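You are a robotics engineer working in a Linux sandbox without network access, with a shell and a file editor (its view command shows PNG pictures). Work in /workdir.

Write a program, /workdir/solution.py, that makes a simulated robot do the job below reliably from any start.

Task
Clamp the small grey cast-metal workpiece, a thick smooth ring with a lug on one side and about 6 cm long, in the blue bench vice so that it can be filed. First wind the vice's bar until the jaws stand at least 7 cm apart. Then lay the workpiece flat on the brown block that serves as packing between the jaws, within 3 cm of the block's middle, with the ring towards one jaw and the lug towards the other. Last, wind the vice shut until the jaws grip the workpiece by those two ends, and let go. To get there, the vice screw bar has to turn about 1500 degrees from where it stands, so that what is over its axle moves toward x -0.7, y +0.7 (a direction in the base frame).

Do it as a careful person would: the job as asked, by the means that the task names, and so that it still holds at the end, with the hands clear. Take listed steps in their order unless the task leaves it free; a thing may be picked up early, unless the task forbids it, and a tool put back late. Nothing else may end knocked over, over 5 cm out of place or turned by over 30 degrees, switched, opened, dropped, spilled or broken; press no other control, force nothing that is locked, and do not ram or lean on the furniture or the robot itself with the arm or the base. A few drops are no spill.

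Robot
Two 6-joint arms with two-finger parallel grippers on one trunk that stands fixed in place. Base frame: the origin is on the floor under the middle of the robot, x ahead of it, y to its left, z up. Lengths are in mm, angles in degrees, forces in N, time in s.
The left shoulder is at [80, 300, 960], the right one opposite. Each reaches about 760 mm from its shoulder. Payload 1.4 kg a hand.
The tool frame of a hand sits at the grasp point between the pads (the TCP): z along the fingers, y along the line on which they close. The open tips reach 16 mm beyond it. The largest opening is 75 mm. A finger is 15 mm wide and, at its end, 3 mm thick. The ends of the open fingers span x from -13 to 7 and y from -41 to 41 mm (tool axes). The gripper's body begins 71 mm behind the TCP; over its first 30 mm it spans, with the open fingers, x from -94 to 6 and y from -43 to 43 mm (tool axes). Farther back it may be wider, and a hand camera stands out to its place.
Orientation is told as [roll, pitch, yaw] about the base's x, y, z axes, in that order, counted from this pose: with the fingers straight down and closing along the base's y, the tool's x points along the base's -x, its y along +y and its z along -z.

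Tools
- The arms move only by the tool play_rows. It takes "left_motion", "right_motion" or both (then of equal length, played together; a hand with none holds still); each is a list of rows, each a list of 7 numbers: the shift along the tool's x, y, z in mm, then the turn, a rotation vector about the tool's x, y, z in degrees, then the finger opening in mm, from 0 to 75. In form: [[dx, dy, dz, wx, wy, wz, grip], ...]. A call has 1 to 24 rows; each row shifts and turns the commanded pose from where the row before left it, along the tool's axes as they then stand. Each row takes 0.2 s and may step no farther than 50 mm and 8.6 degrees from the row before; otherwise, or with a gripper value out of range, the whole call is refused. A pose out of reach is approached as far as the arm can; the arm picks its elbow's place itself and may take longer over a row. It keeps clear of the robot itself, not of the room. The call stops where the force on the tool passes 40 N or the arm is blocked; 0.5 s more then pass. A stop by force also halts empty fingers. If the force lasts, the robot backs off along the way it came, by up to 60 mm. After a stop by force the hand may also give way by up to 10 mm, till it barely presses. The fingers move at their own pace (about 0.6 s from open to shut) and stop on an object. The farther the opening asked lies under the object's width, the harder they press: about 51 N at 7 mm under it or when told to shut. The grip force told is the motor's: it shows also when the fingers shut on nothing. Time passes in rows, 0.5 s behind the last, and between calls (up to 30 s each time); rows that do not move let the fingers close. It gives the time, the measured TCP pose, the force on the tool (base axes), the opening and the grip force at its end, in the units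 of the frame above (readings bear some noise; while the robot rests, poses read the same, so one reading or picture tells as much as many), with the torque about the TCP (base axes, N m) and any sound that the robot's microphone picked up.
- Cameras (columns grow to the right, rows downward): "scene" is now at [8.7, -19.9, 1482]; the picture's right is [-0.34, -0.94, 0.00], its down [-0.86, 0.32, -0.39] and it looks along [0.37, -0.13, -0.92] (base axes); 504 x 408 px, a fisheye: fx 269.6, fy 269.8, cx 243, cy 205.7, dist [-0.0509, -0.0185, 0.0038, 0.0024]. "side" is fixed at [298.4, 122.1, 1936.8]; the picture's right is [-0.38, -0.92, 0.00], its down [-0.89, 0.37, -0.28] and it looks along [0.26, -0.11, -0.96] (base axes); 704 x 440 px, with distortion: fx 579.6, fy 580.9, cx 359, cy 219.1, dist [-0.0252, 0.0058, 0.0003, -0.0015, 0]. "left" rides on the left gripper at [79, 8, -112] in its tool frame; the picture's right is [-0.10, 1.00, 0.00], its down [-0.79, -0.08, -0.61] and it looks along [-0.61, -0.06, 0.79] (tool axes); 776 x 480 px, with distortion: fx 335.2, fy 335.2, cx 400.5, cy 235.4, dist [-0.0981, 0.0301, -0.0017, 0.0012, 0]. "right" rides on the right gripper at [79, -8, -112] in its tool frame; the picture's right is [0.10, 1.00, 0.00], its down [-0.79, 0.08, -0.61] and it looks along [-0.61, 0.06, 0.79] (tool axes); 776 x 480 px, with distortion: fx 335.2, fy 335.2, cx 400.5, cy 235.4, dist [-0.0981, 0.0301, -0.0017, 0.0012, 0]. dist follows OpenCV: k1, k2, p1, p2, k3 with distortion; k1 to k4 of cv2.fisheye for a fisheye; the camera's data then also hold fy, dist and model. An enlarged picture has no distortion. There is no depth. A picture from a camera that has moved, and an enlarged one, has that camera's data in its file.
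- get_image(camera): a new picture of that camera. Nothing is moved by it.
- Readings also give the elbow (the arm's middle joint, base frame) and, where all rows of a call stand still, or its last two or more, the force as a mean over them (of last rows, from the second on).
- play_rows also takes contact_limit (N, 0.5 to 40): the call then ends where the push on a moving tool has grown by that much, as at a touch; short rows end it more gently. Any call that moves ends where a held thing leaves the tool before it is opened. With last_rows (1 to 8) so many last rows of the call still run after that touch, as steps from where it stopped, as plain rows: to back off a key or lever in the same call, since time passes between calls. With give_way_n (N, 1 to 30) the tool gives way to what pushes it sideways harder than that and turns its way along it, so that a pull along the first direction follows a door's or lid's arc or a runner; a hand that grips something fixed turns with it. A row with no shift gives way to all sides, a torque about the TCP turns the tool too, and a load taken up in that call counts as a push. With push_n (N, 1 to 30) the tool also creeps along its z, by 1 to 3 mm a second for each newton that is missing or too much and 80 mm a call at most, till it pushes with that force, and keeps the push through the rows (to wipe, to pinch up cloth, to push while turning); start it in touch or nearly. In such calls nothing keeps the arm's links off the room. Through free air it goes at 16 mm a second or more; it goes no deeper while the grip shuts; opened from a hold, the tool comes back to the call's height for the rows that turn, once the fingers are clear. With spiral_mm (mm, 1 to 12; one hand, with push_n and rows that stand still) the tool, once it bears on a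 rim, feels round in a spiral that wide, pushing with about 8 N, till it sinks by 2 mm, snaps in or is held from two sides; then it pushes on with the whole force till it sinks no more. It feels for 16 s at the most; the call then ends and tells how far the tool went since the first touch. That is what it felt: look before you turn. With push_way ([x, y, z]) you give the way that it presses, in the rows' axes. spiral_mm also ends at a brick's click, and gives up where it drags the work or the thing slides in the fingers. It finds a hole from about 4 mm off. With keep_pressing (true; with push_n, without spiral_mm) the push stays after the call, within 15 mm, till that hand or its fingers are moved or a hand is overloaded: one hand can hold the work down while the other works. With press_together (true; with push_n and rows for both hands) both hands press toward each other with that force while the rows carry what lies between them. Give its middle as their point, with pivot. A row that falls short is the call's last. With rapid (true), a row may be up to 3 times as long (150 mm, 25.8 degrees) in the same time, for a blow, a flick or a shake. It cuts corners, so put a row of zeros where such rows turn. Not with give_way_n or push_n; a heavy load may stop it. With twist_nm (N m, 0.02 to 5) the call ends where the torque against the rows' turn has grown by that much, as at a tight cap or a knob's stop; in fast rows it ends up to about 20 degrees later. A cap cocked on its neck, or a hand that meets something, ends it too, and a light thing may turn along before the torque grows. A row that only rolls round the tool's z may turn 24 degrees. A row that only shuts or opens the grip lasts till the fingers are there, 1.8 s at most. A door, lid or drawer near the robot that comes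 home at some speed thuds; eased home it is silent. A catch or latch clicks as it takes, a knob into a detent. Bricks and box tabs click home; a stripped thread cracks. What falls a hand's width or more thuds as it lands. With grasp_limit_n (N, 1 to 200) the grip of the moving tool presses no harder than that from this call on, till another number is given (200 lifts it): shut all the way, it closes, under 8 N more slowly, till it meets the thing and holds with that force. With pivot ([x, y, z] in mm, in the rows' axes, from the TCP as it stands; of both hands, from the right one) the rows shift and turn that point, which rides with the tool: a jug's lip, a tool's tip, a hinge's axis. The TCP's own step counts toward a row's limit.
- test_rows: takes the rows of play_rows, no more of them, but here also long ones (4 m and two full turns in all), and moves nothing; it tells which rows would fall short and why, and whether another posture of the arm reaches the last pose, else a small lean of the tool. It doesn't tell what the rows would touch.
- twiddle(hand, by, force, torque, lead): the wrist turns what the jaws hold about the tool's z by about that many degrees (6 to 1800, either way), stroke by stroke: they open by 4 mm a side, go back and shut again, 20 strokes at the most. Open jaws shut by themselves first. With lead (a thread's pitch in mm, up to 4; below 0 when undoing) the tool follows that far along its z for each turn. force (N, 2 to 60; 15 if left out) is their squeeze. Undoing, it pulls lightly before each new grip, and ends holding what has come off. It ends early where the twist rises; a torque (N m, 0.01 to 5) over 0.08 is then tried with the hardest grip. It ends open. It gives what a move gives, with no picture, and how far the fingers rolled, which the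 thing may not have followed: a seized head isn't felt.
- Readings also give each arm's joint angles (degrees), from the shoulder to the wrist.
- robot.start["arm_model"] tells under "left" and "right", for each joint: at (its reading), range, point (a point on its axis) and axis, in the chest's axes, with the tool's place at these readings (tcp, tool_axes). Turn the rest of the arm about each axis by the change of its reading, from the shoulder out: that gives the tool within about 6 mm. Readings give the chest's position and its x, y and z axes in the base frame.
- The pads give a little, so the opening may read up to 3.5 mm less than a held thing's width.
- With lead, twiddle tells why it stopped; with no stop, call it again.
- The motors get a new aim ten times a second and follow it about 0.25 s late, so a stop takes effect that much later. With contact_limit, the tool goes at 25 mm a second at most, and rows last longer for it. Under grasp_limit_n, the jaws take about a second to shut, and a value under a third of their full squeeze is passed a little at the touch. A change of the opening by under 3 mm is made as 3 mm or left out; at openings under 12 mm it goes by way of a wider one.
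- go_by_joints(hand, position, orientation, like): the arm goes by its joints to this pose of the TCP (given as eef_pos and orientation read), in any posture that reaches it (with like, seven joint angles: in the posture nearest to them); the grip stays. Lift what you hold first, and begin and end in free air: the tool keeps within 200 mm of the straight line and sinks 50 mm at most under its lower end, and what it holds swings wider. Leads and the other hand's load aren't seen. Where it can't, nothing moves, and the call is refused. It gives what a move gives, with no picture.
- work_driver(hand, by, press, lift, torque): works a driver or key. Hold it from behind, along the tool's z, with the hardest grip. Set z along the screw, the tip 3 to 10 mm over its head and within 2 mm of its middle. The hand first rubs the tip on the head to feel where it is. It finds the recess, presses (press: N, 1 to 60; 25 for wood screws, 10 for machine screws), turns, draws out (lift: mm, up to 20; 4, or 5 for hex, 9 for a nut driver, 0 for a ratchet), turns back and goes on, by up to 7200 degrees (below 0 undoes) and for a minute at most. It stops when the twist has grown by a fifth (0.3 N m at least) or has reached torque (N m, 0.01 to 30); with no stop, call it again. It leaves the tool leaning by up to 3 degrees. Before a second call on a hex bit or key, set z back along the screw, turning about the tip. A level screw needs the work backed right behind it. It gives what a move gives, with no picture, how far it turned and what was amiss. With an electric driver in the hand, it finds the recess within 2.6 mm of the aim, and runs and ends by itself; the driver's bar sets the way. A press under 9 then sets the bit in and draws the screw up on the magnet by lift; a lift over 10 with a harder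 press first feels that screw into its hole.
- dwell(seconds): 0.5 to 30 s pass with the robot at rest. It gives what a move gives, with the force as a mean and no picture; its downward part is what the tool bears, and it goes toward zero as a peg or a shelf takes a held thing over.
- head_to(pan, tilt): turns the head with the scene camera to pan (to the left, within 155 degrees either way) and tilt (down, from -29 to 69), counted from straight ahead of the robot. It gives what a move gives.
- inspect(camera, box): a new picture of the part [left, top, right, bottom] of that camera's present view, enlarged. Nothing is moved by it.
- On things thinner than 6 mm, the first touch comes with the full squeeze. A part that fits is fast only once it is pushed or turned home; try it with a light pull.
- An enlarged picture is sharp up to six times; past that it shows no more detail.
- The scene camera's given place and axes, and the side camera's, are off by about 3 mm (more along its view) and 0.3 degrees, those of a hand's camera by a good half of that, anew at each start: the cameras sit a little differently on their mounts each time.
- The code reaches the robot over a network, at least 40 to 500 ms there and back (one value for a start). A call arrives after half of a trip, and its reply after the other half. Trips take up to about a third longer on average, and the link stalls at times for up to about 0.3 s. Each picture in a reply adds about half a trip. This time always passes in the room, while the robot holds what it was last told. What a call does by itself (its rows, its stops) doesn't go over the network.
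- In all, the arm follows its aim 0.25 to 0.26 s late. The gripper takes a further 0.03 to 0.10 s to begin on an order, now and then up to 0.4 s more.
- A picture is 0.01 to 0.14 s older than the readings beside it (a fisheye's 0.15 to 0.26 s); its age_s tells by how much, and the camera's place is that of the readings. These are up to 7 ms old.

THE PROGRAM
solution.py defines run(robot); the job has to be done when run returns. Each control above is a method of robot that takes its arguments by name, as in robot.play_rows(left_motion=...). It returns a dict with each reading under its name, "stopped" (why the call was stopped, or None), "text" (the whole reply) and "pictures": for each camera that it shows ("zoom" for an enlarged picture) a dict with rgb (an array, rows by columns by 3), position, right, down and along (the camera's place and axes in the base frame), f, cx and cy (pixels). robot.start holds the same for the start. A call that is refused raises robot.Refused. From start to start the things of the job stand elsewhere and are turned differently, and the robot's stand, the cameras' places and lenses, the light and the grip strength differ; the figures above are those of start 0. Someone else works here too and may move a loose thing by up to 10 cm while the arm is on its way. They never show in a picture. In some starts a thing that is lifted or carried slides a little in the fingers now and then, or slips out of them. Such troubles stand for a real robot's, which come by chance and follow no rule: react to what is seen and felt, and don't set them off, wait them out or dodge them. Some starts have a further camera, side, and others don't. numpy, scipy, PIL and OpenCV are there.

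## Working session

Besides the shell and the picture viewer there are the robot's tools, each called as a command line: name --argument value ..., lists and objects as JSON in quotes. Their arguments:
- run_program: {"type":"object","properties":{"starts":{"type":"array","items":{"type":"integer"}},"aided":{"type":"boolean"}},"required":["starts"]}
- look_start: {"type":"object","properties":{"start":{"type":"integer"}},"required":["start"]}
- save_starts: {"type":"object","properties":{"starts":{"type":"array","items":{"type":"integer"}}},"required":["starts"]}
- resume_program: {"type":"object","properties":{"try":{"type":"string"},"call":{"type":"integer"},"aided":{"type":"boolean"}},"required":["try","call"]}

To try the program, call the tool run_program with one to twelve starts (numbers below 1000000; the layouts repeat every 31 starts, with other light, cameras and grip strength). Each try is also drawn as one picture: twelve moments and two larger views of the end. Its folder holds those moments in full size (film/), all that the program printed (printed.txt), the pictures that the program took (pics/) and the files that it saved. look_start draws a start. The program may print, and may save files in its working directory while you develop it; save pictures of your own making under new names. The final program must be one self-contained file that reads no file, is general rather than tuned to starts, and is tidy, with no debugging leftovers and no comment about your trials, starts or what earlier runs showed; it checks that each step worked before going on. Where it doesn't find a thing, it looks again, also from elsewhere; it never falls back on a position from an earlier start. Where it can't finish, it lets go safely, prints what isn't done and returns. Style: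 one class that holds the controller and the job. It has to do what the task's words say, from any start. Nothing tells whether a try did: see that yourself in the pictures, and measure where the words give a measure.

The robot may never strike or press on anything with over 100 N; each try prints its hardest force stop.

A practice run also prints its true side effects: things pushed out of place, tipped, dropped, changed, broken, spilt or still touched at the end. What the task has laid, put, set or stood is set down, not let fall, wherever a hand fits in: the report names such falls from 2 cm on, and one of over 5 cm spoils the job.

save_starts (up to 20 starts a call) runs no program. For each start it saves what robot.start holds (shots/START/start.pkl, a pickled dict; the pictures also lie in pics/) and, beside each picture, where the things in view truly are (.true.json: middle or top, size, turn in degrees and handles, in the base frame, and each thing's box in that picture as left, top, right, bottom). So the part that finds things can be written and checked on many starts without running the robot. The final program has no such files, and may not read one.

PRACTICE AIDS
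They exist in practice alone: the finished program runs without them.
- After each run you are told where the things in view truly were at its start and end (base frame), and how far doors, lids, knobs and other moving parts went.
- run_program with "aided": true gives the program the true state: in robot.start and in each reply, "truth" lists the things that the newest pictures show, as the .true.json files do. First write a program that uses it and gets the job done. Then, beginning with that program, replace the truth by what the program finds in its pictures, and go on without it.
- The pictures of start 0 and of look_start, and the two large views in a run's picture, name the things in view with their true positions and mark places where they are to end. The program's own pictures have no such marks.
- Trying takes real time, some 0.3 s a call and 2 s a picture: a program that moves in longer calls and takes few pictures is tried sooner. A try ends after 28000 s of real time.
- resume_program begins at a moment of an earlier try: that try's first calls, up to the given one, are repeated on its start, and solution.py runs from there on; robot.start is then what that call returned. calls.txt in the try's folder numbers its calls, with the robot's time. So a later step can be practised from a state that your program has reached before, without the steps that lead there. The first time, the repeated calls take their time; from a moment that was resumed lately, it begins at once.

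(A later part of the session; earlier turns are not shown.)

run_program --starts '[512,513,514,515,516,517,518,519,520,521,522,523]'

```text
start 512: the program ran to its end; ended at 262 s after 153 calls; force stops 0; side effects: none; picture: runs/038_start512/film.png
truly, at the start (base frame, mm): vice screw bar middle [475.0, -170.0, 914.0], turned to 3000.0 degrees (shut 0.0, open 200.0); cast alloy bracket middle [715.0, 73.0, 877.0], turned -89.0 degrees; sanding block middle [572.0, -170.0, 945.0], turned -90.0 degrees; vice jaw middle [550.0, -170.0, 938.0], slid to 50.0 (shut 0.0, open 80.0); front wheel axle middle [630.0, 159.0, 878.0], turned 0.0 degrees; greasy drive sprocket middle [690.0, 160.0, 873.0], turned -90.0 degrees; axle nut middle [630.0, 67.0, 878.0], turned 0.0 degrees
truly, at the end (base frame, mm): vice screw bar middle [466.0, -170.0, 914.0], turned to 3533.0 degrees (shut 0.0, open 200.0); cast alloy bracket middle [569.0, -174.0, 969.0], turned 0.0 degrees; sanding block middle [563.0, -170.0, 945.0], turned -90.0 degrees; vice jaw middle [541.0, -170.0, 938.0], slid to 58.9 (shut 0.0, open 80.0)
truly, parts that move: vice screw bar turns from 0 (shut) to 200 (open) degrees: 3000 at the start, 3000 to 4489.7 on the way, 3533 at the end; vice jaw slides from 0 (shut) to 80 (open) mm: 50 at the start, 50 to 74.8 on the way, 58.9 at the end; kitchen scale tare button slides from 0 (shut) to 2 (open) mm: -0 at the start, -0 to -0 on the way, -0 at the end; bench grinder switch turns from -7 (shut) to 7 (open) degrees: -7 at the start, -7 to -7 on the way, -7 at the end
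The workpiece is clamped in the vice.

start 513: the program ran to its end; ended at 298 s after 168 calls; force stops 0; side effects: none; picture: runs/038_start513/film.png
truly, at the start (base frame, mm): vice screw bar middle [633.0, -103.0, 914.0], turned to 3000.0 degrees (shut 0.0, open 200.0); cast alloy bracket middle [755.0, 211.0, 877.0], turned -7.0 degrees; sanding block middle [701.0, -34.0, 945.0], turned -45.0 degrees; front wheel axle middle [510.0, 240.0, 878.0], turned 45.0 degrees; greasy drive sprocket middle [552.0, 283.0, 873.0], turned -45.0 degrees; axle nut middle [575.0, 175.0, 878.0], turned 45.0 degrees; kitchen scale tare button middle [692.0, 360.0, 887.0], slid to -0.0 (shut 0.0, open 2.0); kitchen scale middle [714.0, 460.0, 877.0], turned -45.0 degrees; round engine cover middle [536.0, 627.0, 877.0], turned -25.0 degrees; vice jaw middle [686.0, -50.0, 938.0], slid to 50.0 (shut 0.0, open 80.0)
truly, at the end (base frame, mm): vice screw bar middle [626.0, -109.0, 914.0], turned to 3533.0 degrees (shut 0.0, open 200.0); cast alloy bracket middle [690.0, -27.0, 969.0], turned 45.0 degrees; sanding block middle [695.0, -40.0, 945.0], turned -45.0 degrees; front wheel axle middle [510.0, 240.0, 878.0], turned 45.0 degrees; greasy drive sprocket middle [552.0, 283.0, 873.0], turned -45.0 degrees; axle nut middle [575.0, 175.0, 878.0], turned 45.0 degrees; round engine cover middle [536.0, 627.0, 877.0], turned -25.0 degrees
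truly, parts that move: vice screw bar turns from 0 (shut) to 200 (open) degrees: 3000 at the start, 3000 to 4490.8 on the way, 3533 at the end; kitchen scale tare button slides from 0 (shut) to 2 (open) mm: -0 at the start, -0 to -0 on the way, -0 at the end; vice jaw slides from 0 (shut) to 80 (open) mm: 50 at the start, 50 to 74.8 on the way, 58.9 at the end; bench grinder switch turns from -7 (shut) to 7 (open) degrees: -7 at the start, -7 to -7 on the way, -7 at the end; bench grinder wheels turns from 0 (shut) to 180 (open) degrees: 0 at the start, 0 to 0 on the way, 0 at the end
The workpiece is clamped in the vice.

start 514: the program ran to its end; ended at 407 s after 247 calls; force stops 0; side effects: none; picture: runs/038_start514/film.png
truly, at the start (base frame, mm): vice screw bar middle [525.0, -70.0, 914.0], turned to 3000.0 degrees (shut 0.0, open 200.0); cast alloy bracket middle [751.0, 131.0, 877.0], turned -178.0 degrees; sanding block middle [622.0, -70.0, 945.0], turned -90.0 degrees; front wheel axle middle [680.0, 259.0, 878.0], turned 0.0 degrees; vice jaw middle [600.0, -70.0, 938.0], slid to 50.0 (shut 0.0, open 80.0); axle nut middle [680.0, 167.0, 878.0], turned 0.0 degrees; greasy drive sprocket middle [740.0, 260.0, 873.0], turned -90.0 degrees
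truly, at the end (base frame, mm): vice screw bar middle [516.0, -70.0, 914.0], turned to 3534.3 degrees (shut 0.0, open 200.0); cast alloy bracket middle [618.0, -86.0, 969.0], turned -180.0 degrees; sanding block middle [616.0, -71.0, 945.0], turned -90.0 degrees
truly, parts that move: vice screw bar turns from 0 (shut) to 200 (open) degrees: 3000 at the start, 3000 to 4492 on the way, 3534.3 at the end; vice jaw slides from 0 (shut) to 80 (open) mm: 50 at the start, 50 to 74.9 on the way, 58.9 at the end; kitchen scale tare button slides from 0 (shut) to 2 (open) mm: -0 at the start, -0 to -0 on the way, -0 at the end; bench grinder switch turns from -7 (shut) to 7 (open) degrees: -7 at the start, -7 to -7 on the way, -7 at the end
The workpiece is clamped in the vice.

start 515: the program ran to its end; ended at 191 s after 115 calls; force stops 0; side effects: none; picture: runs/038_start515/film.png
truly, at the start (base frame, mm): vice screw bar middle [421.0, 180.0, 914.0], turned to 3000.0 degrees (shut 0.0, open 200.0); cast alloy bracket middle [527.0, 523.0, 877.0], turned 26.0 degrees; sanding block middle [489.0, 249.0, 945.0], turned -45.0 degrees; axle nut middle [363.0, 457.0, 878.0], turned 45.0 degrees; vice jaw middle [473.0, 233.0, 938.0], slid to 50.0 (shut 0.0, open 80.0); front wheel axle middle [298.0, 523.0, 878.0], turned 45.0 degrees; greasy drive sprocket middle [339.0, 566.0, 873.0], turned -45.0 degrees; kitchen scale tare button middle [480.0, 643.0, 887.0], slid to -0.0 (shut 0.0, open 2.0)
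truly, at the end (base frame, mm): vice screw bar middle [414.0, 174.0, 914.0], turned to 3532.6 degrees (shut 0.0, open 200.0); cast alloy bracket middle [487.0, 247.0, 969.0], turned 45.0 degrees; sanding block middle [483.0, 242.0, 945.0], turned -45.0 degrees; front wheel axle middle [298.0, 523.0, 878.0], turned 45.0 degrees; axle nut middle [363.0, 457.0, 878.0], turned 45.0 degrees; greasy drive sprocket middle [339.0, 566.0, 873.0], turned -45.0 degrees; kitchen scale tare button middle [480.0, 643.0, 887.0], slid to -0.0 (shut 0.0, open 2.0); vice jaw middle [467.0, 227.0, 938.0], slid to 58.9 (shut 0.0, open 80.0)
truly, parts that move: vice screw bar turns from 0 (shut) to 200 (open) degrees: 3000 at the start, 3000 to 4497.3 on the way, 3532.6 at the end; vice jaw slides from 0 (shut) to 80 (open) mm: 50 at the start, 50 to 75 on the way, 58.9 at the end; kitchen scale tare button slides from 0 (shut) to 2 (open) mm: -0 at the start, -0 to -0 on the way, -0 at the end; bench grinder switch turns from -7 (shut) to 7 (open) degrees: -7 at the start, -7 to -7 on the way, -7 at the end; bench grinder wheels turns from 0 (shut) to 180 (open) degrees: 0 at the start, 0 to 0 on the way, 0 at the end
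The workpiece is clamped in the vice.

start 516: the program ran to its end; ended at 223 s after 133 calls; force stops 0; side effects: none; picture: runs/038_start516/film.png
truly, at the start (base frame, mm): vice screw bar middle [475.0, -170.0, 914.0], turned to 3000.0 degrees (shut 0.0, open 200.0); cast alloy bracket middle [634.0, -49.0, 877.0], turned 65.0 degrees; sanding block middle [572.0, -170.0, 945.0], turned -90.0 degrees; vice jaw middle [550.0, -170.0, 938.0], slid to 50.0 (shut 0.0, open 80.0); front wheel axle middle [630.0, 159.0, 878.0], turned 0.0 degrees; greasy drive sprocket middle [690.0, 160.0, 873.0], turned -90.0 degrees; axle nut middle [630.0, 67.0, 878.0], turned 0.0 degrees
truly, at the end (base frame, mm): vice screw bar middle [466.0, -170.0, 914.0], turned to 3531.9 degrees (shut 0.0, open 200.0); cast alloy bracket middle [569.0, -173.0, 969.0], turned 0.0 degrees; sanding block middle [563.0, -170.0, 945.0], turned -90.0 degrees; front wheel axle middle [630.0, 159.0, 878.0], turned 0.0 degrees
truly, parts that move: vice screw bar turns from 0 (shut) to 200 (open) degrees: 3000 at the start, 3000 to 4496.3 on the way, 3531.9 at the end; vice jaw slides from 0 (shut) to 80 (open) mm: 50 at the start, 50 to 74.9 on the way, 58.9 at the end; kitchen scale tare button slides from 0 (shut) to 2 (open) mm: -0 at the start, -0 to -0 on the way, -0 at the end; bench grinder switch turns from -7 (shut) to 7 (open) degrees: -7 at the start, -7 to -7 on the way, -7 at the end
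The workpiece is clamped in the vice.

start 517: the program ran to its end; ended at 255 s after 137 calls; force stops 0; side effects: none; picture: runs/038_start517/film.png
truly, at the start (base frame, mm): vice screw bar middle [425.0, -120.0, 914.0], turned to 3000.0 degrees (shut 0.0, open 200.0); cast alloy bracket middle [717.0, 89.0, 877.0], turned 79.0 degrees; sanding block middle [522.0, -120.0, 945.0], turned -90.0 degrees; front wheel axle middle [580.0, 209.0, 878.0], turned 0.0 degrees; vice jaw middle [500.0, -120.0, 938.0], slid to 50.0 (shut 0.0, open 80.0); axle nut middle [580.0, 117.0, 878.0], turned 0.0 degrees; greasy drive sprocket middle [640.0, 210.0, 873.0], turned -90.0 degrees; kitchen scale tare button middle [794.0, 165.0, 887.0], slid to -0.0 (shut 0.0, open 2.0); red sorting tray middle [770.0, -520.0, 978.0], turned -90.0 degrees
truly, at the end (base frame, mm): vice screw bar middle [416.0, -120.0, 914.0], turned to 3532.9 degrees (shut 0.0, open 200.0); cast alloy bracket middle [519.0, -111.0, 969.0], turned 0.0 degrees; sanding block middle [515.0, -121.0, 945.0], turned -90.0 degrees; front wheel axle middle [581.0, 209.0, 878.0], turned 0.0 degrees; axle nut middle [581.0, 117.0, 878.0], turned 0.0 degrees; vice jaw middle [491.0, -120.0, 938.0], slid to 58.9 (shut 0.0, open 80.0)
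truly, parts that move: vice screw bar turns from 0 (shut) to 200 (open) degrees: 3000 at the start, 3000 to 4491.4 on the way, 3532.9 at the end; vice jaw slides from 0 (shut) to 80 (open) mm: 50 at the start, 50 to 74.9 on the way, 58.9 at the end; kitchen scale tare button slides from 0 (shut) to 2 (open) mm: -0 at the start, -0 to -0 on the way, -0 at the end; bench grinder switch turns from -7 (shut) to 7 (open) degrees: -7 at the start, -7 to -7 on the way, -7 at the end; bench grinder wheels turns from 0 (shut) to 180 (open) degrees: 0 at the start, 0 to 0 on the way, 0 at the end
The workpiece is clamped in the vice.

start 518: the program ran to its end; ended at 203 s after 122 calls; force stops 0; side effects: none; picture: runs/038_start518/film.png
truly, at the start (base frame, mm): vice screw bar middle [425.0, -120.0, 914.0], turned to 3000.0 degrees (shut 0.0, open 200.0); cast alloy bracket middle [626.0, 15.0, 877.0], turned -39.0 degrees; sanding block middle [522.0, -120.0, 945.0], turned -90.0 degrees; front wheel axle middle [580.0, 209.0, 878.0], turned 0.0 degrees; vice jaw middle [500.0, -120.0, 938.0], slid to 50.0 (shut 0.0, open 80.0); greasy drive sprocket middle [640.0, 210.0, 873.0], turned -90.0 degrees; axle nut middle [580.0, 117.0, 878.0], turned 0.0 degrees; kitchen scale tare button middle [794.0, 165.0, 887.0], slid to -0.0 (shut 0.0, open 2.0); red sorting tray middle [770.0, -520.0, 978.0], turned -90.0 degrees
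truly, at the end (base frame, mm): vice screw bar middle [416.0, -120.0, 914.0], turned to 3532.5 degrees (shut 0.0, open 200.0); cast alloy bracket middle [519.0, -108.0, 969.0], turned 0.0 degrees; sanding block middle [513.0, -120.0, 945.0], turned -90.0 degrees; front wheel axle middle [580.0, 209.0, 878.0], turned 0.0 degrees; axle nut middle [580.0, 117.0, 878.0], turned 0.0 degrees; greasy drive sprocket middle [640.0, 210.0, 873.0], turned -90.0 degrees
truly, parts that move: vice screw bar turns from 0 (shut) to 200 (open) degrees: 3000 at the start, 3000 to 4487.3 on the way, 3532.5 at the end; vice jaw slides from 0 (shut) to 80 (open) mm: 50 at the start, 50 to 74.8 on the way, 58.9 at the end; kitchen scale tare button slides from 0 (shut) to 2 (open) mm: -0 at the start, -0 to -0 on the way, -0 at the end; bench grinder switch turns from -7 (shut) to 7 (open) degrees: -7 at the start, -7 to -7 on the way, -7 at the end
The workpiece is clamped in the vice.

start 519: the program ran to its end; ended at 244 s after 134 calls; force stops 0; side effects: none; picture: runs/038_start519/film.png
truly, at the start (base frame, mm): vice screw bar middle [475.0, -20.0, 914.0], turned to 3000.0 degrees (shut 0.0, open 200.0); cast alloy bracket middle [705.0, 87.0, 877.0], turned -155.0 degrees; sanding block middle [572.0, -20.0, 945.0], turned -90.0 degrees; front wheel axle middle [630.0, 309.0, 878.0], turned 0.0 degrees; axle nut middle [630.0, 217.0, 878.0], turned 0.0 degrees; greasy drive sprocket middle [690.0, 310.0, 873.0], turned -90.0 degrees; vice jaw middle [550.0, -20.0, 938.0], slid to 50.0 (shut 0.0, open 80.0); red sorting tray middle [820.0, -420.0, 978.0], turned -90.0 degrees; kitchen scale tare button middle [844.0, 265.0, 887.0], slid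 to -0.0 (shut 0.0, open 2.0)
truly, at the end (base frame, mm): vice screw bar middle [466.0, -20.0, 914.0], turned to 3533.0 degrees (shut 0.0, open 200.0); cast alloy bracket middle [568.0, -8.0, 969.0], turned -180.0 degrees; sanding block middle [563.0, -20.0, 945.0], turned -90.0 degrees; front wheel axle middle [630.0, 309.0, 878.0], turned 0.0 degrees; vice jaw middle [541.0, -20.0, 938.0], slid to 58.9 (shut 0.0, open 80.0); axle nut middle [630.0, 217.0, 878.0], turned 0.0 degrees
truly, parts that move: vice screw bar turns from 0 (shut) to 200 (open) degrees: 3000 at the start, 3000 to 4483.4 on the way, 3533 at the end; vice jaw slides from 0 (shut) to 80 (open) mm: 50 at the start, 50 to 74.7 on the way, 58.9 at the end; kitchen scale tare button slides from 0 (shut) to 2 (open) mm: -0 at the start, -0 to -0 on the way, -0 at the end; bench grinder switch turns from -7 (shut) to 7 (open) degrees: -7 at the start, -7 to -7 on the way, -7 at the end; bench grinder wheels turns from 0 (shut) to 180 (open) degrees: 0 at the start, 0 to 0 on the way, 0 at the end
The workpiece is clamped in the vice.

start 520: the program ran to its end; ended at 233 s after 146 calls; force stops 0; side effects: none; picture: runs/038_start520/film.png
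truly, at the start (base frame, mm): vice screw bar middle [633.0, -103.0, 914.0], turned to 3000.0 degrees (shut 0.0, open 200.0); cast alloy bracket middle [702.0, 147.0, 877.0], turned 68.0 degrees; sanding block middle [701.0, -34.0, 945.0], turned -45.0 degrees; front wheel axle middle [510.0, 240.0, 878.0], turned 45.0 degrees; greasy drive sprocket middle [552.0, 283.0, 873.0], turned -45.0 degrees; axle nut middle [575.0, 175.0, 878.0], turned 45.0 degrees; vice jaw middle [686.0, -50.0, 938.0], slid to 50.0 (shut 0.0, open 80.0); kitchen scale tare button middle [692.0, 360.0, 887.0], slid to -0.0 (shut 0.0, open 2.0); round engine cover middle [536.0, 627.0, 877.0], turned -25.0 degrees; kitchen scale middle [714.0, 460.0, 877.0], turned -45.0 degrees
truly, at the end (base frame, mm): vice screw bar middle [626.0, -109.0, 914.0], turned to 3532.9 degrees (shut 0.0, open 200.0); cast alloy bracket middle [690.0, -27.0, 969.0], turned 45.0 degrees; sanding block middle [696.0, -40.0, 945.0], turned -45.0 degrees; front wheel axle middle [510.0, 240.0, 878.0], turned 45.0 degrees; greasy drive sprocket middle [552.0, 283.0, 873.0], turned -45.0 degrees; axle nut middle [575.0, 175.0, 878.0], turned 45.0 degrees
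truly, parts that move: vice screw bar turns from 0 (shut) to 200 (open) degrees: 3000 at the start, 3000 to 4486.4 on the way, 3532.9 at the end; vice jaw slides from 0 (shut) to 80 (open) mm: 50 at the start, 50 to 74.8 on the way, 58.9 at the end; kitchen scale tare button slides from 0 (shut) to 2 (open) mm: -0 at the start, -0 to -0 on the way, -0 at the end; bench grinder switch turns from -7 (shut) to 7 (open) degrees: -7 at the start, -7 to -7 on the way, -7 at the end; bench grinder wheels turns from 0 (shut) to 180 (open) degrees: 0 at the start, 0 to 0 on the way, 0 at the end
The workpiece is clamped in the vice.

start 521: the program ran to its end; ended at 343 s after 194 calls; force stops 0; side effects: none; picture: runs/038_start521/film.png
truly, at the start (base frame, mm): vice screw bar middle [475.0, -70.0, 914.0], turned to 3000.0 degrees (shut 0.0, open 200.0); cast alloy bracket middle [749.0, 144.0, 877.0], turned 156.0 degrees; sanding block middle [572.0, -70.0, 945.0], turned -90.0 degrees; front wheel axle middle [630.0, 259.0, 878.0], turned 0.0 degrees; axle nut middle [630.0, 167.0, 878.0], turned 0.0 degrees; vice jaw middle [550.0, -70.0, 938.0], slid to 50.0 (shut 0.0, open 80.0); greasy drive sprocket middle [690.0, 260.0, 873.0], turned -90.0 degrees
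truly, at the end (base frame, mm): vice screw bar middle [466.0, -70.0, 914.0], turned to 3533.2 degrees (shut 0.0, open 200.0); cast alloy bracket middle [568.0, -72.0, 969.0], turned -180.0 degrees; sanding block middle [562.0, -71.0, 945.0], turned -90.0 degrees; front wheel axle middle [630.0, 259.0, 878.0], turned 0.0 degrees; vice jaw middle [541.0, -70.0, 938.0], slid to 58.9 (shut 0.0, open 80.0)
truly, parts that move: vice screw bar turns from 0 (shut) to 200 (open) degrees: 3000 at the start, 3000 to 4482.7 on the way, 3533.2 at the end; vice jaw slides from 0 (shut) to 80 (open) mm: 50 at the start, 50 to 74.7 on the way, 58.9 at the end; kitchen scale tare button slides from 0 (shut) to 2 (open) mm: -0 at the start, -0 to -0 on the way, -0 at the end; bench grinder switch turns from -7 (shut) to 7 (open) degrees: -7 at the start, -7 to -7 on the way, -7 at the end; bench grinder wheels turns from 0 (shut) to 180 (open) degrees: 0 at the start, 0 to 0 on the way, 0 at the end
The workpiece is clamped in the vice.

start 522: the program ran to its end; ended at 222 s after 139 calls; force stops 0; side effects: none; picture: runs/038_start522/film.png
truly, at the start (base frame, mm): vice screw bar middle [475.0, -120.0, 914.0], turned to 3000.0 degrees (shut 0.0, open 200.0); cast alloy bracket middle [720.0, 126.0, 877.0], turned 160.0 degrees; sanding block middle [572.0, -120.0, 945.0], turned -90.0 degrees; vice jaw middle [550.0, -120.0, 938.0], slid to 50.0 (shut 0.0, open 80.0); front wheel axle middle [630.0, 209.0, 878.0], turned 0.0 degrees; axle nut middle [630.0, 117.0, 878.0], turned 0.0 degrees; greasy drive sprocket middle [690.0, 210.0, 873.0], turned -90.0 degrees
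truly, at the end (base frame, mm): vice screw bar middle [466.0, -120.0, 914.0], turned to 3532.7 degrees (shut 0.0, open 200.0); cast alloy bracket middle [568.0, -120.0, 969.0], turned -180.0 degrees; sanding block middle [563.0, -120.0, 945.0], turned -90.0 degrees; front wheel axle middle [630.0, 209.0, 878.0], turned 0.0 degrees; vice jaw middle [541.0, -120.0, 938.0], slid to 58.9 (shut 0.0, open 80.0)
truly, parts that move: vice screw bar turns from 0 (shut) to 200 (open) degrees: 3000 at the start, 3000 to 4489 on the way, 3532.7 at the end; vice jaw slides from 0 (shut) to 80 (open) mm: 50 at the start, 50 to 74.8 on the way, 58.9 at the end; kitchen scale tare button slides from 0 (shut) to 2 (open) mm: -0 at the start, -0 to -0 on the way, -0 at the end; bench grinder switch turns from -7 (shut) to 7 (open) degrees: -7 at the start, -7 to -7 on the way, -7 at the end
The workpiece is clamped in the vice.

start 523: the program ran to its end; ended at 213 s after 139 calls; force stops 0; side effects: none; picture: runs/038_start523/film.png
truly, at the start (base frame, mm): vice screw bar middle [525.0, -120.0, 914.0], turned to 3000.0 degrees (shut 0.0, open 200.0); cast alloy bracket middle [695.0, 25.0, 877.0], turned 37.0 degrees; sanding block middle [622.0, -120.0, 945.0], turned -90.0 degrees; vice jaw middle [600.0, -120.0, 938.0], slid to 50.0 (shut 0.0, open 80.0); front wheel axle middle [680.0, 209.0, 878.0], turned 0.0 degrees; axle nut middle [680.0, 117.0, 878.0], turned 0.0 degrees; greasy drive sprocket middle [740.0, 210.0, 873.0], turned -90.0 degrees
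truly, at the end (base frame, mm): vice screw bar middle [516.0, -120.0, 914.0], turned to 3532.4 degrees (shut 0.0, open 200.0); cast alloy bracket middle [619.0, -119.0, 969.0], turned 0.0 degrees; sanding block middle [613.0, -120.0, 945.0], turned -90.0 degrees
truly, parts that move: vice screw bar turns from 0 (shut) to 200 (open) degrees: 3000 at the start, 3000 to 4488.5 on the way, 3532.4 at the end; vice jaw slides from 0 (shut) to 80 (open) mm: 50 at the start, 50 to 74.8 on the way, 58.9 at the end; kitchen scale tare button slides from 0 (shut) to 2 (open) mm: -0 at the start, -0 to -0 on the way, -0 at the end; bench grinder switch turns from -7 (shut) to 7 (open) degrees: -7 at the start, -7 to -7 on the way, -7 at the end
The workpiece is clamped in the vice.
```

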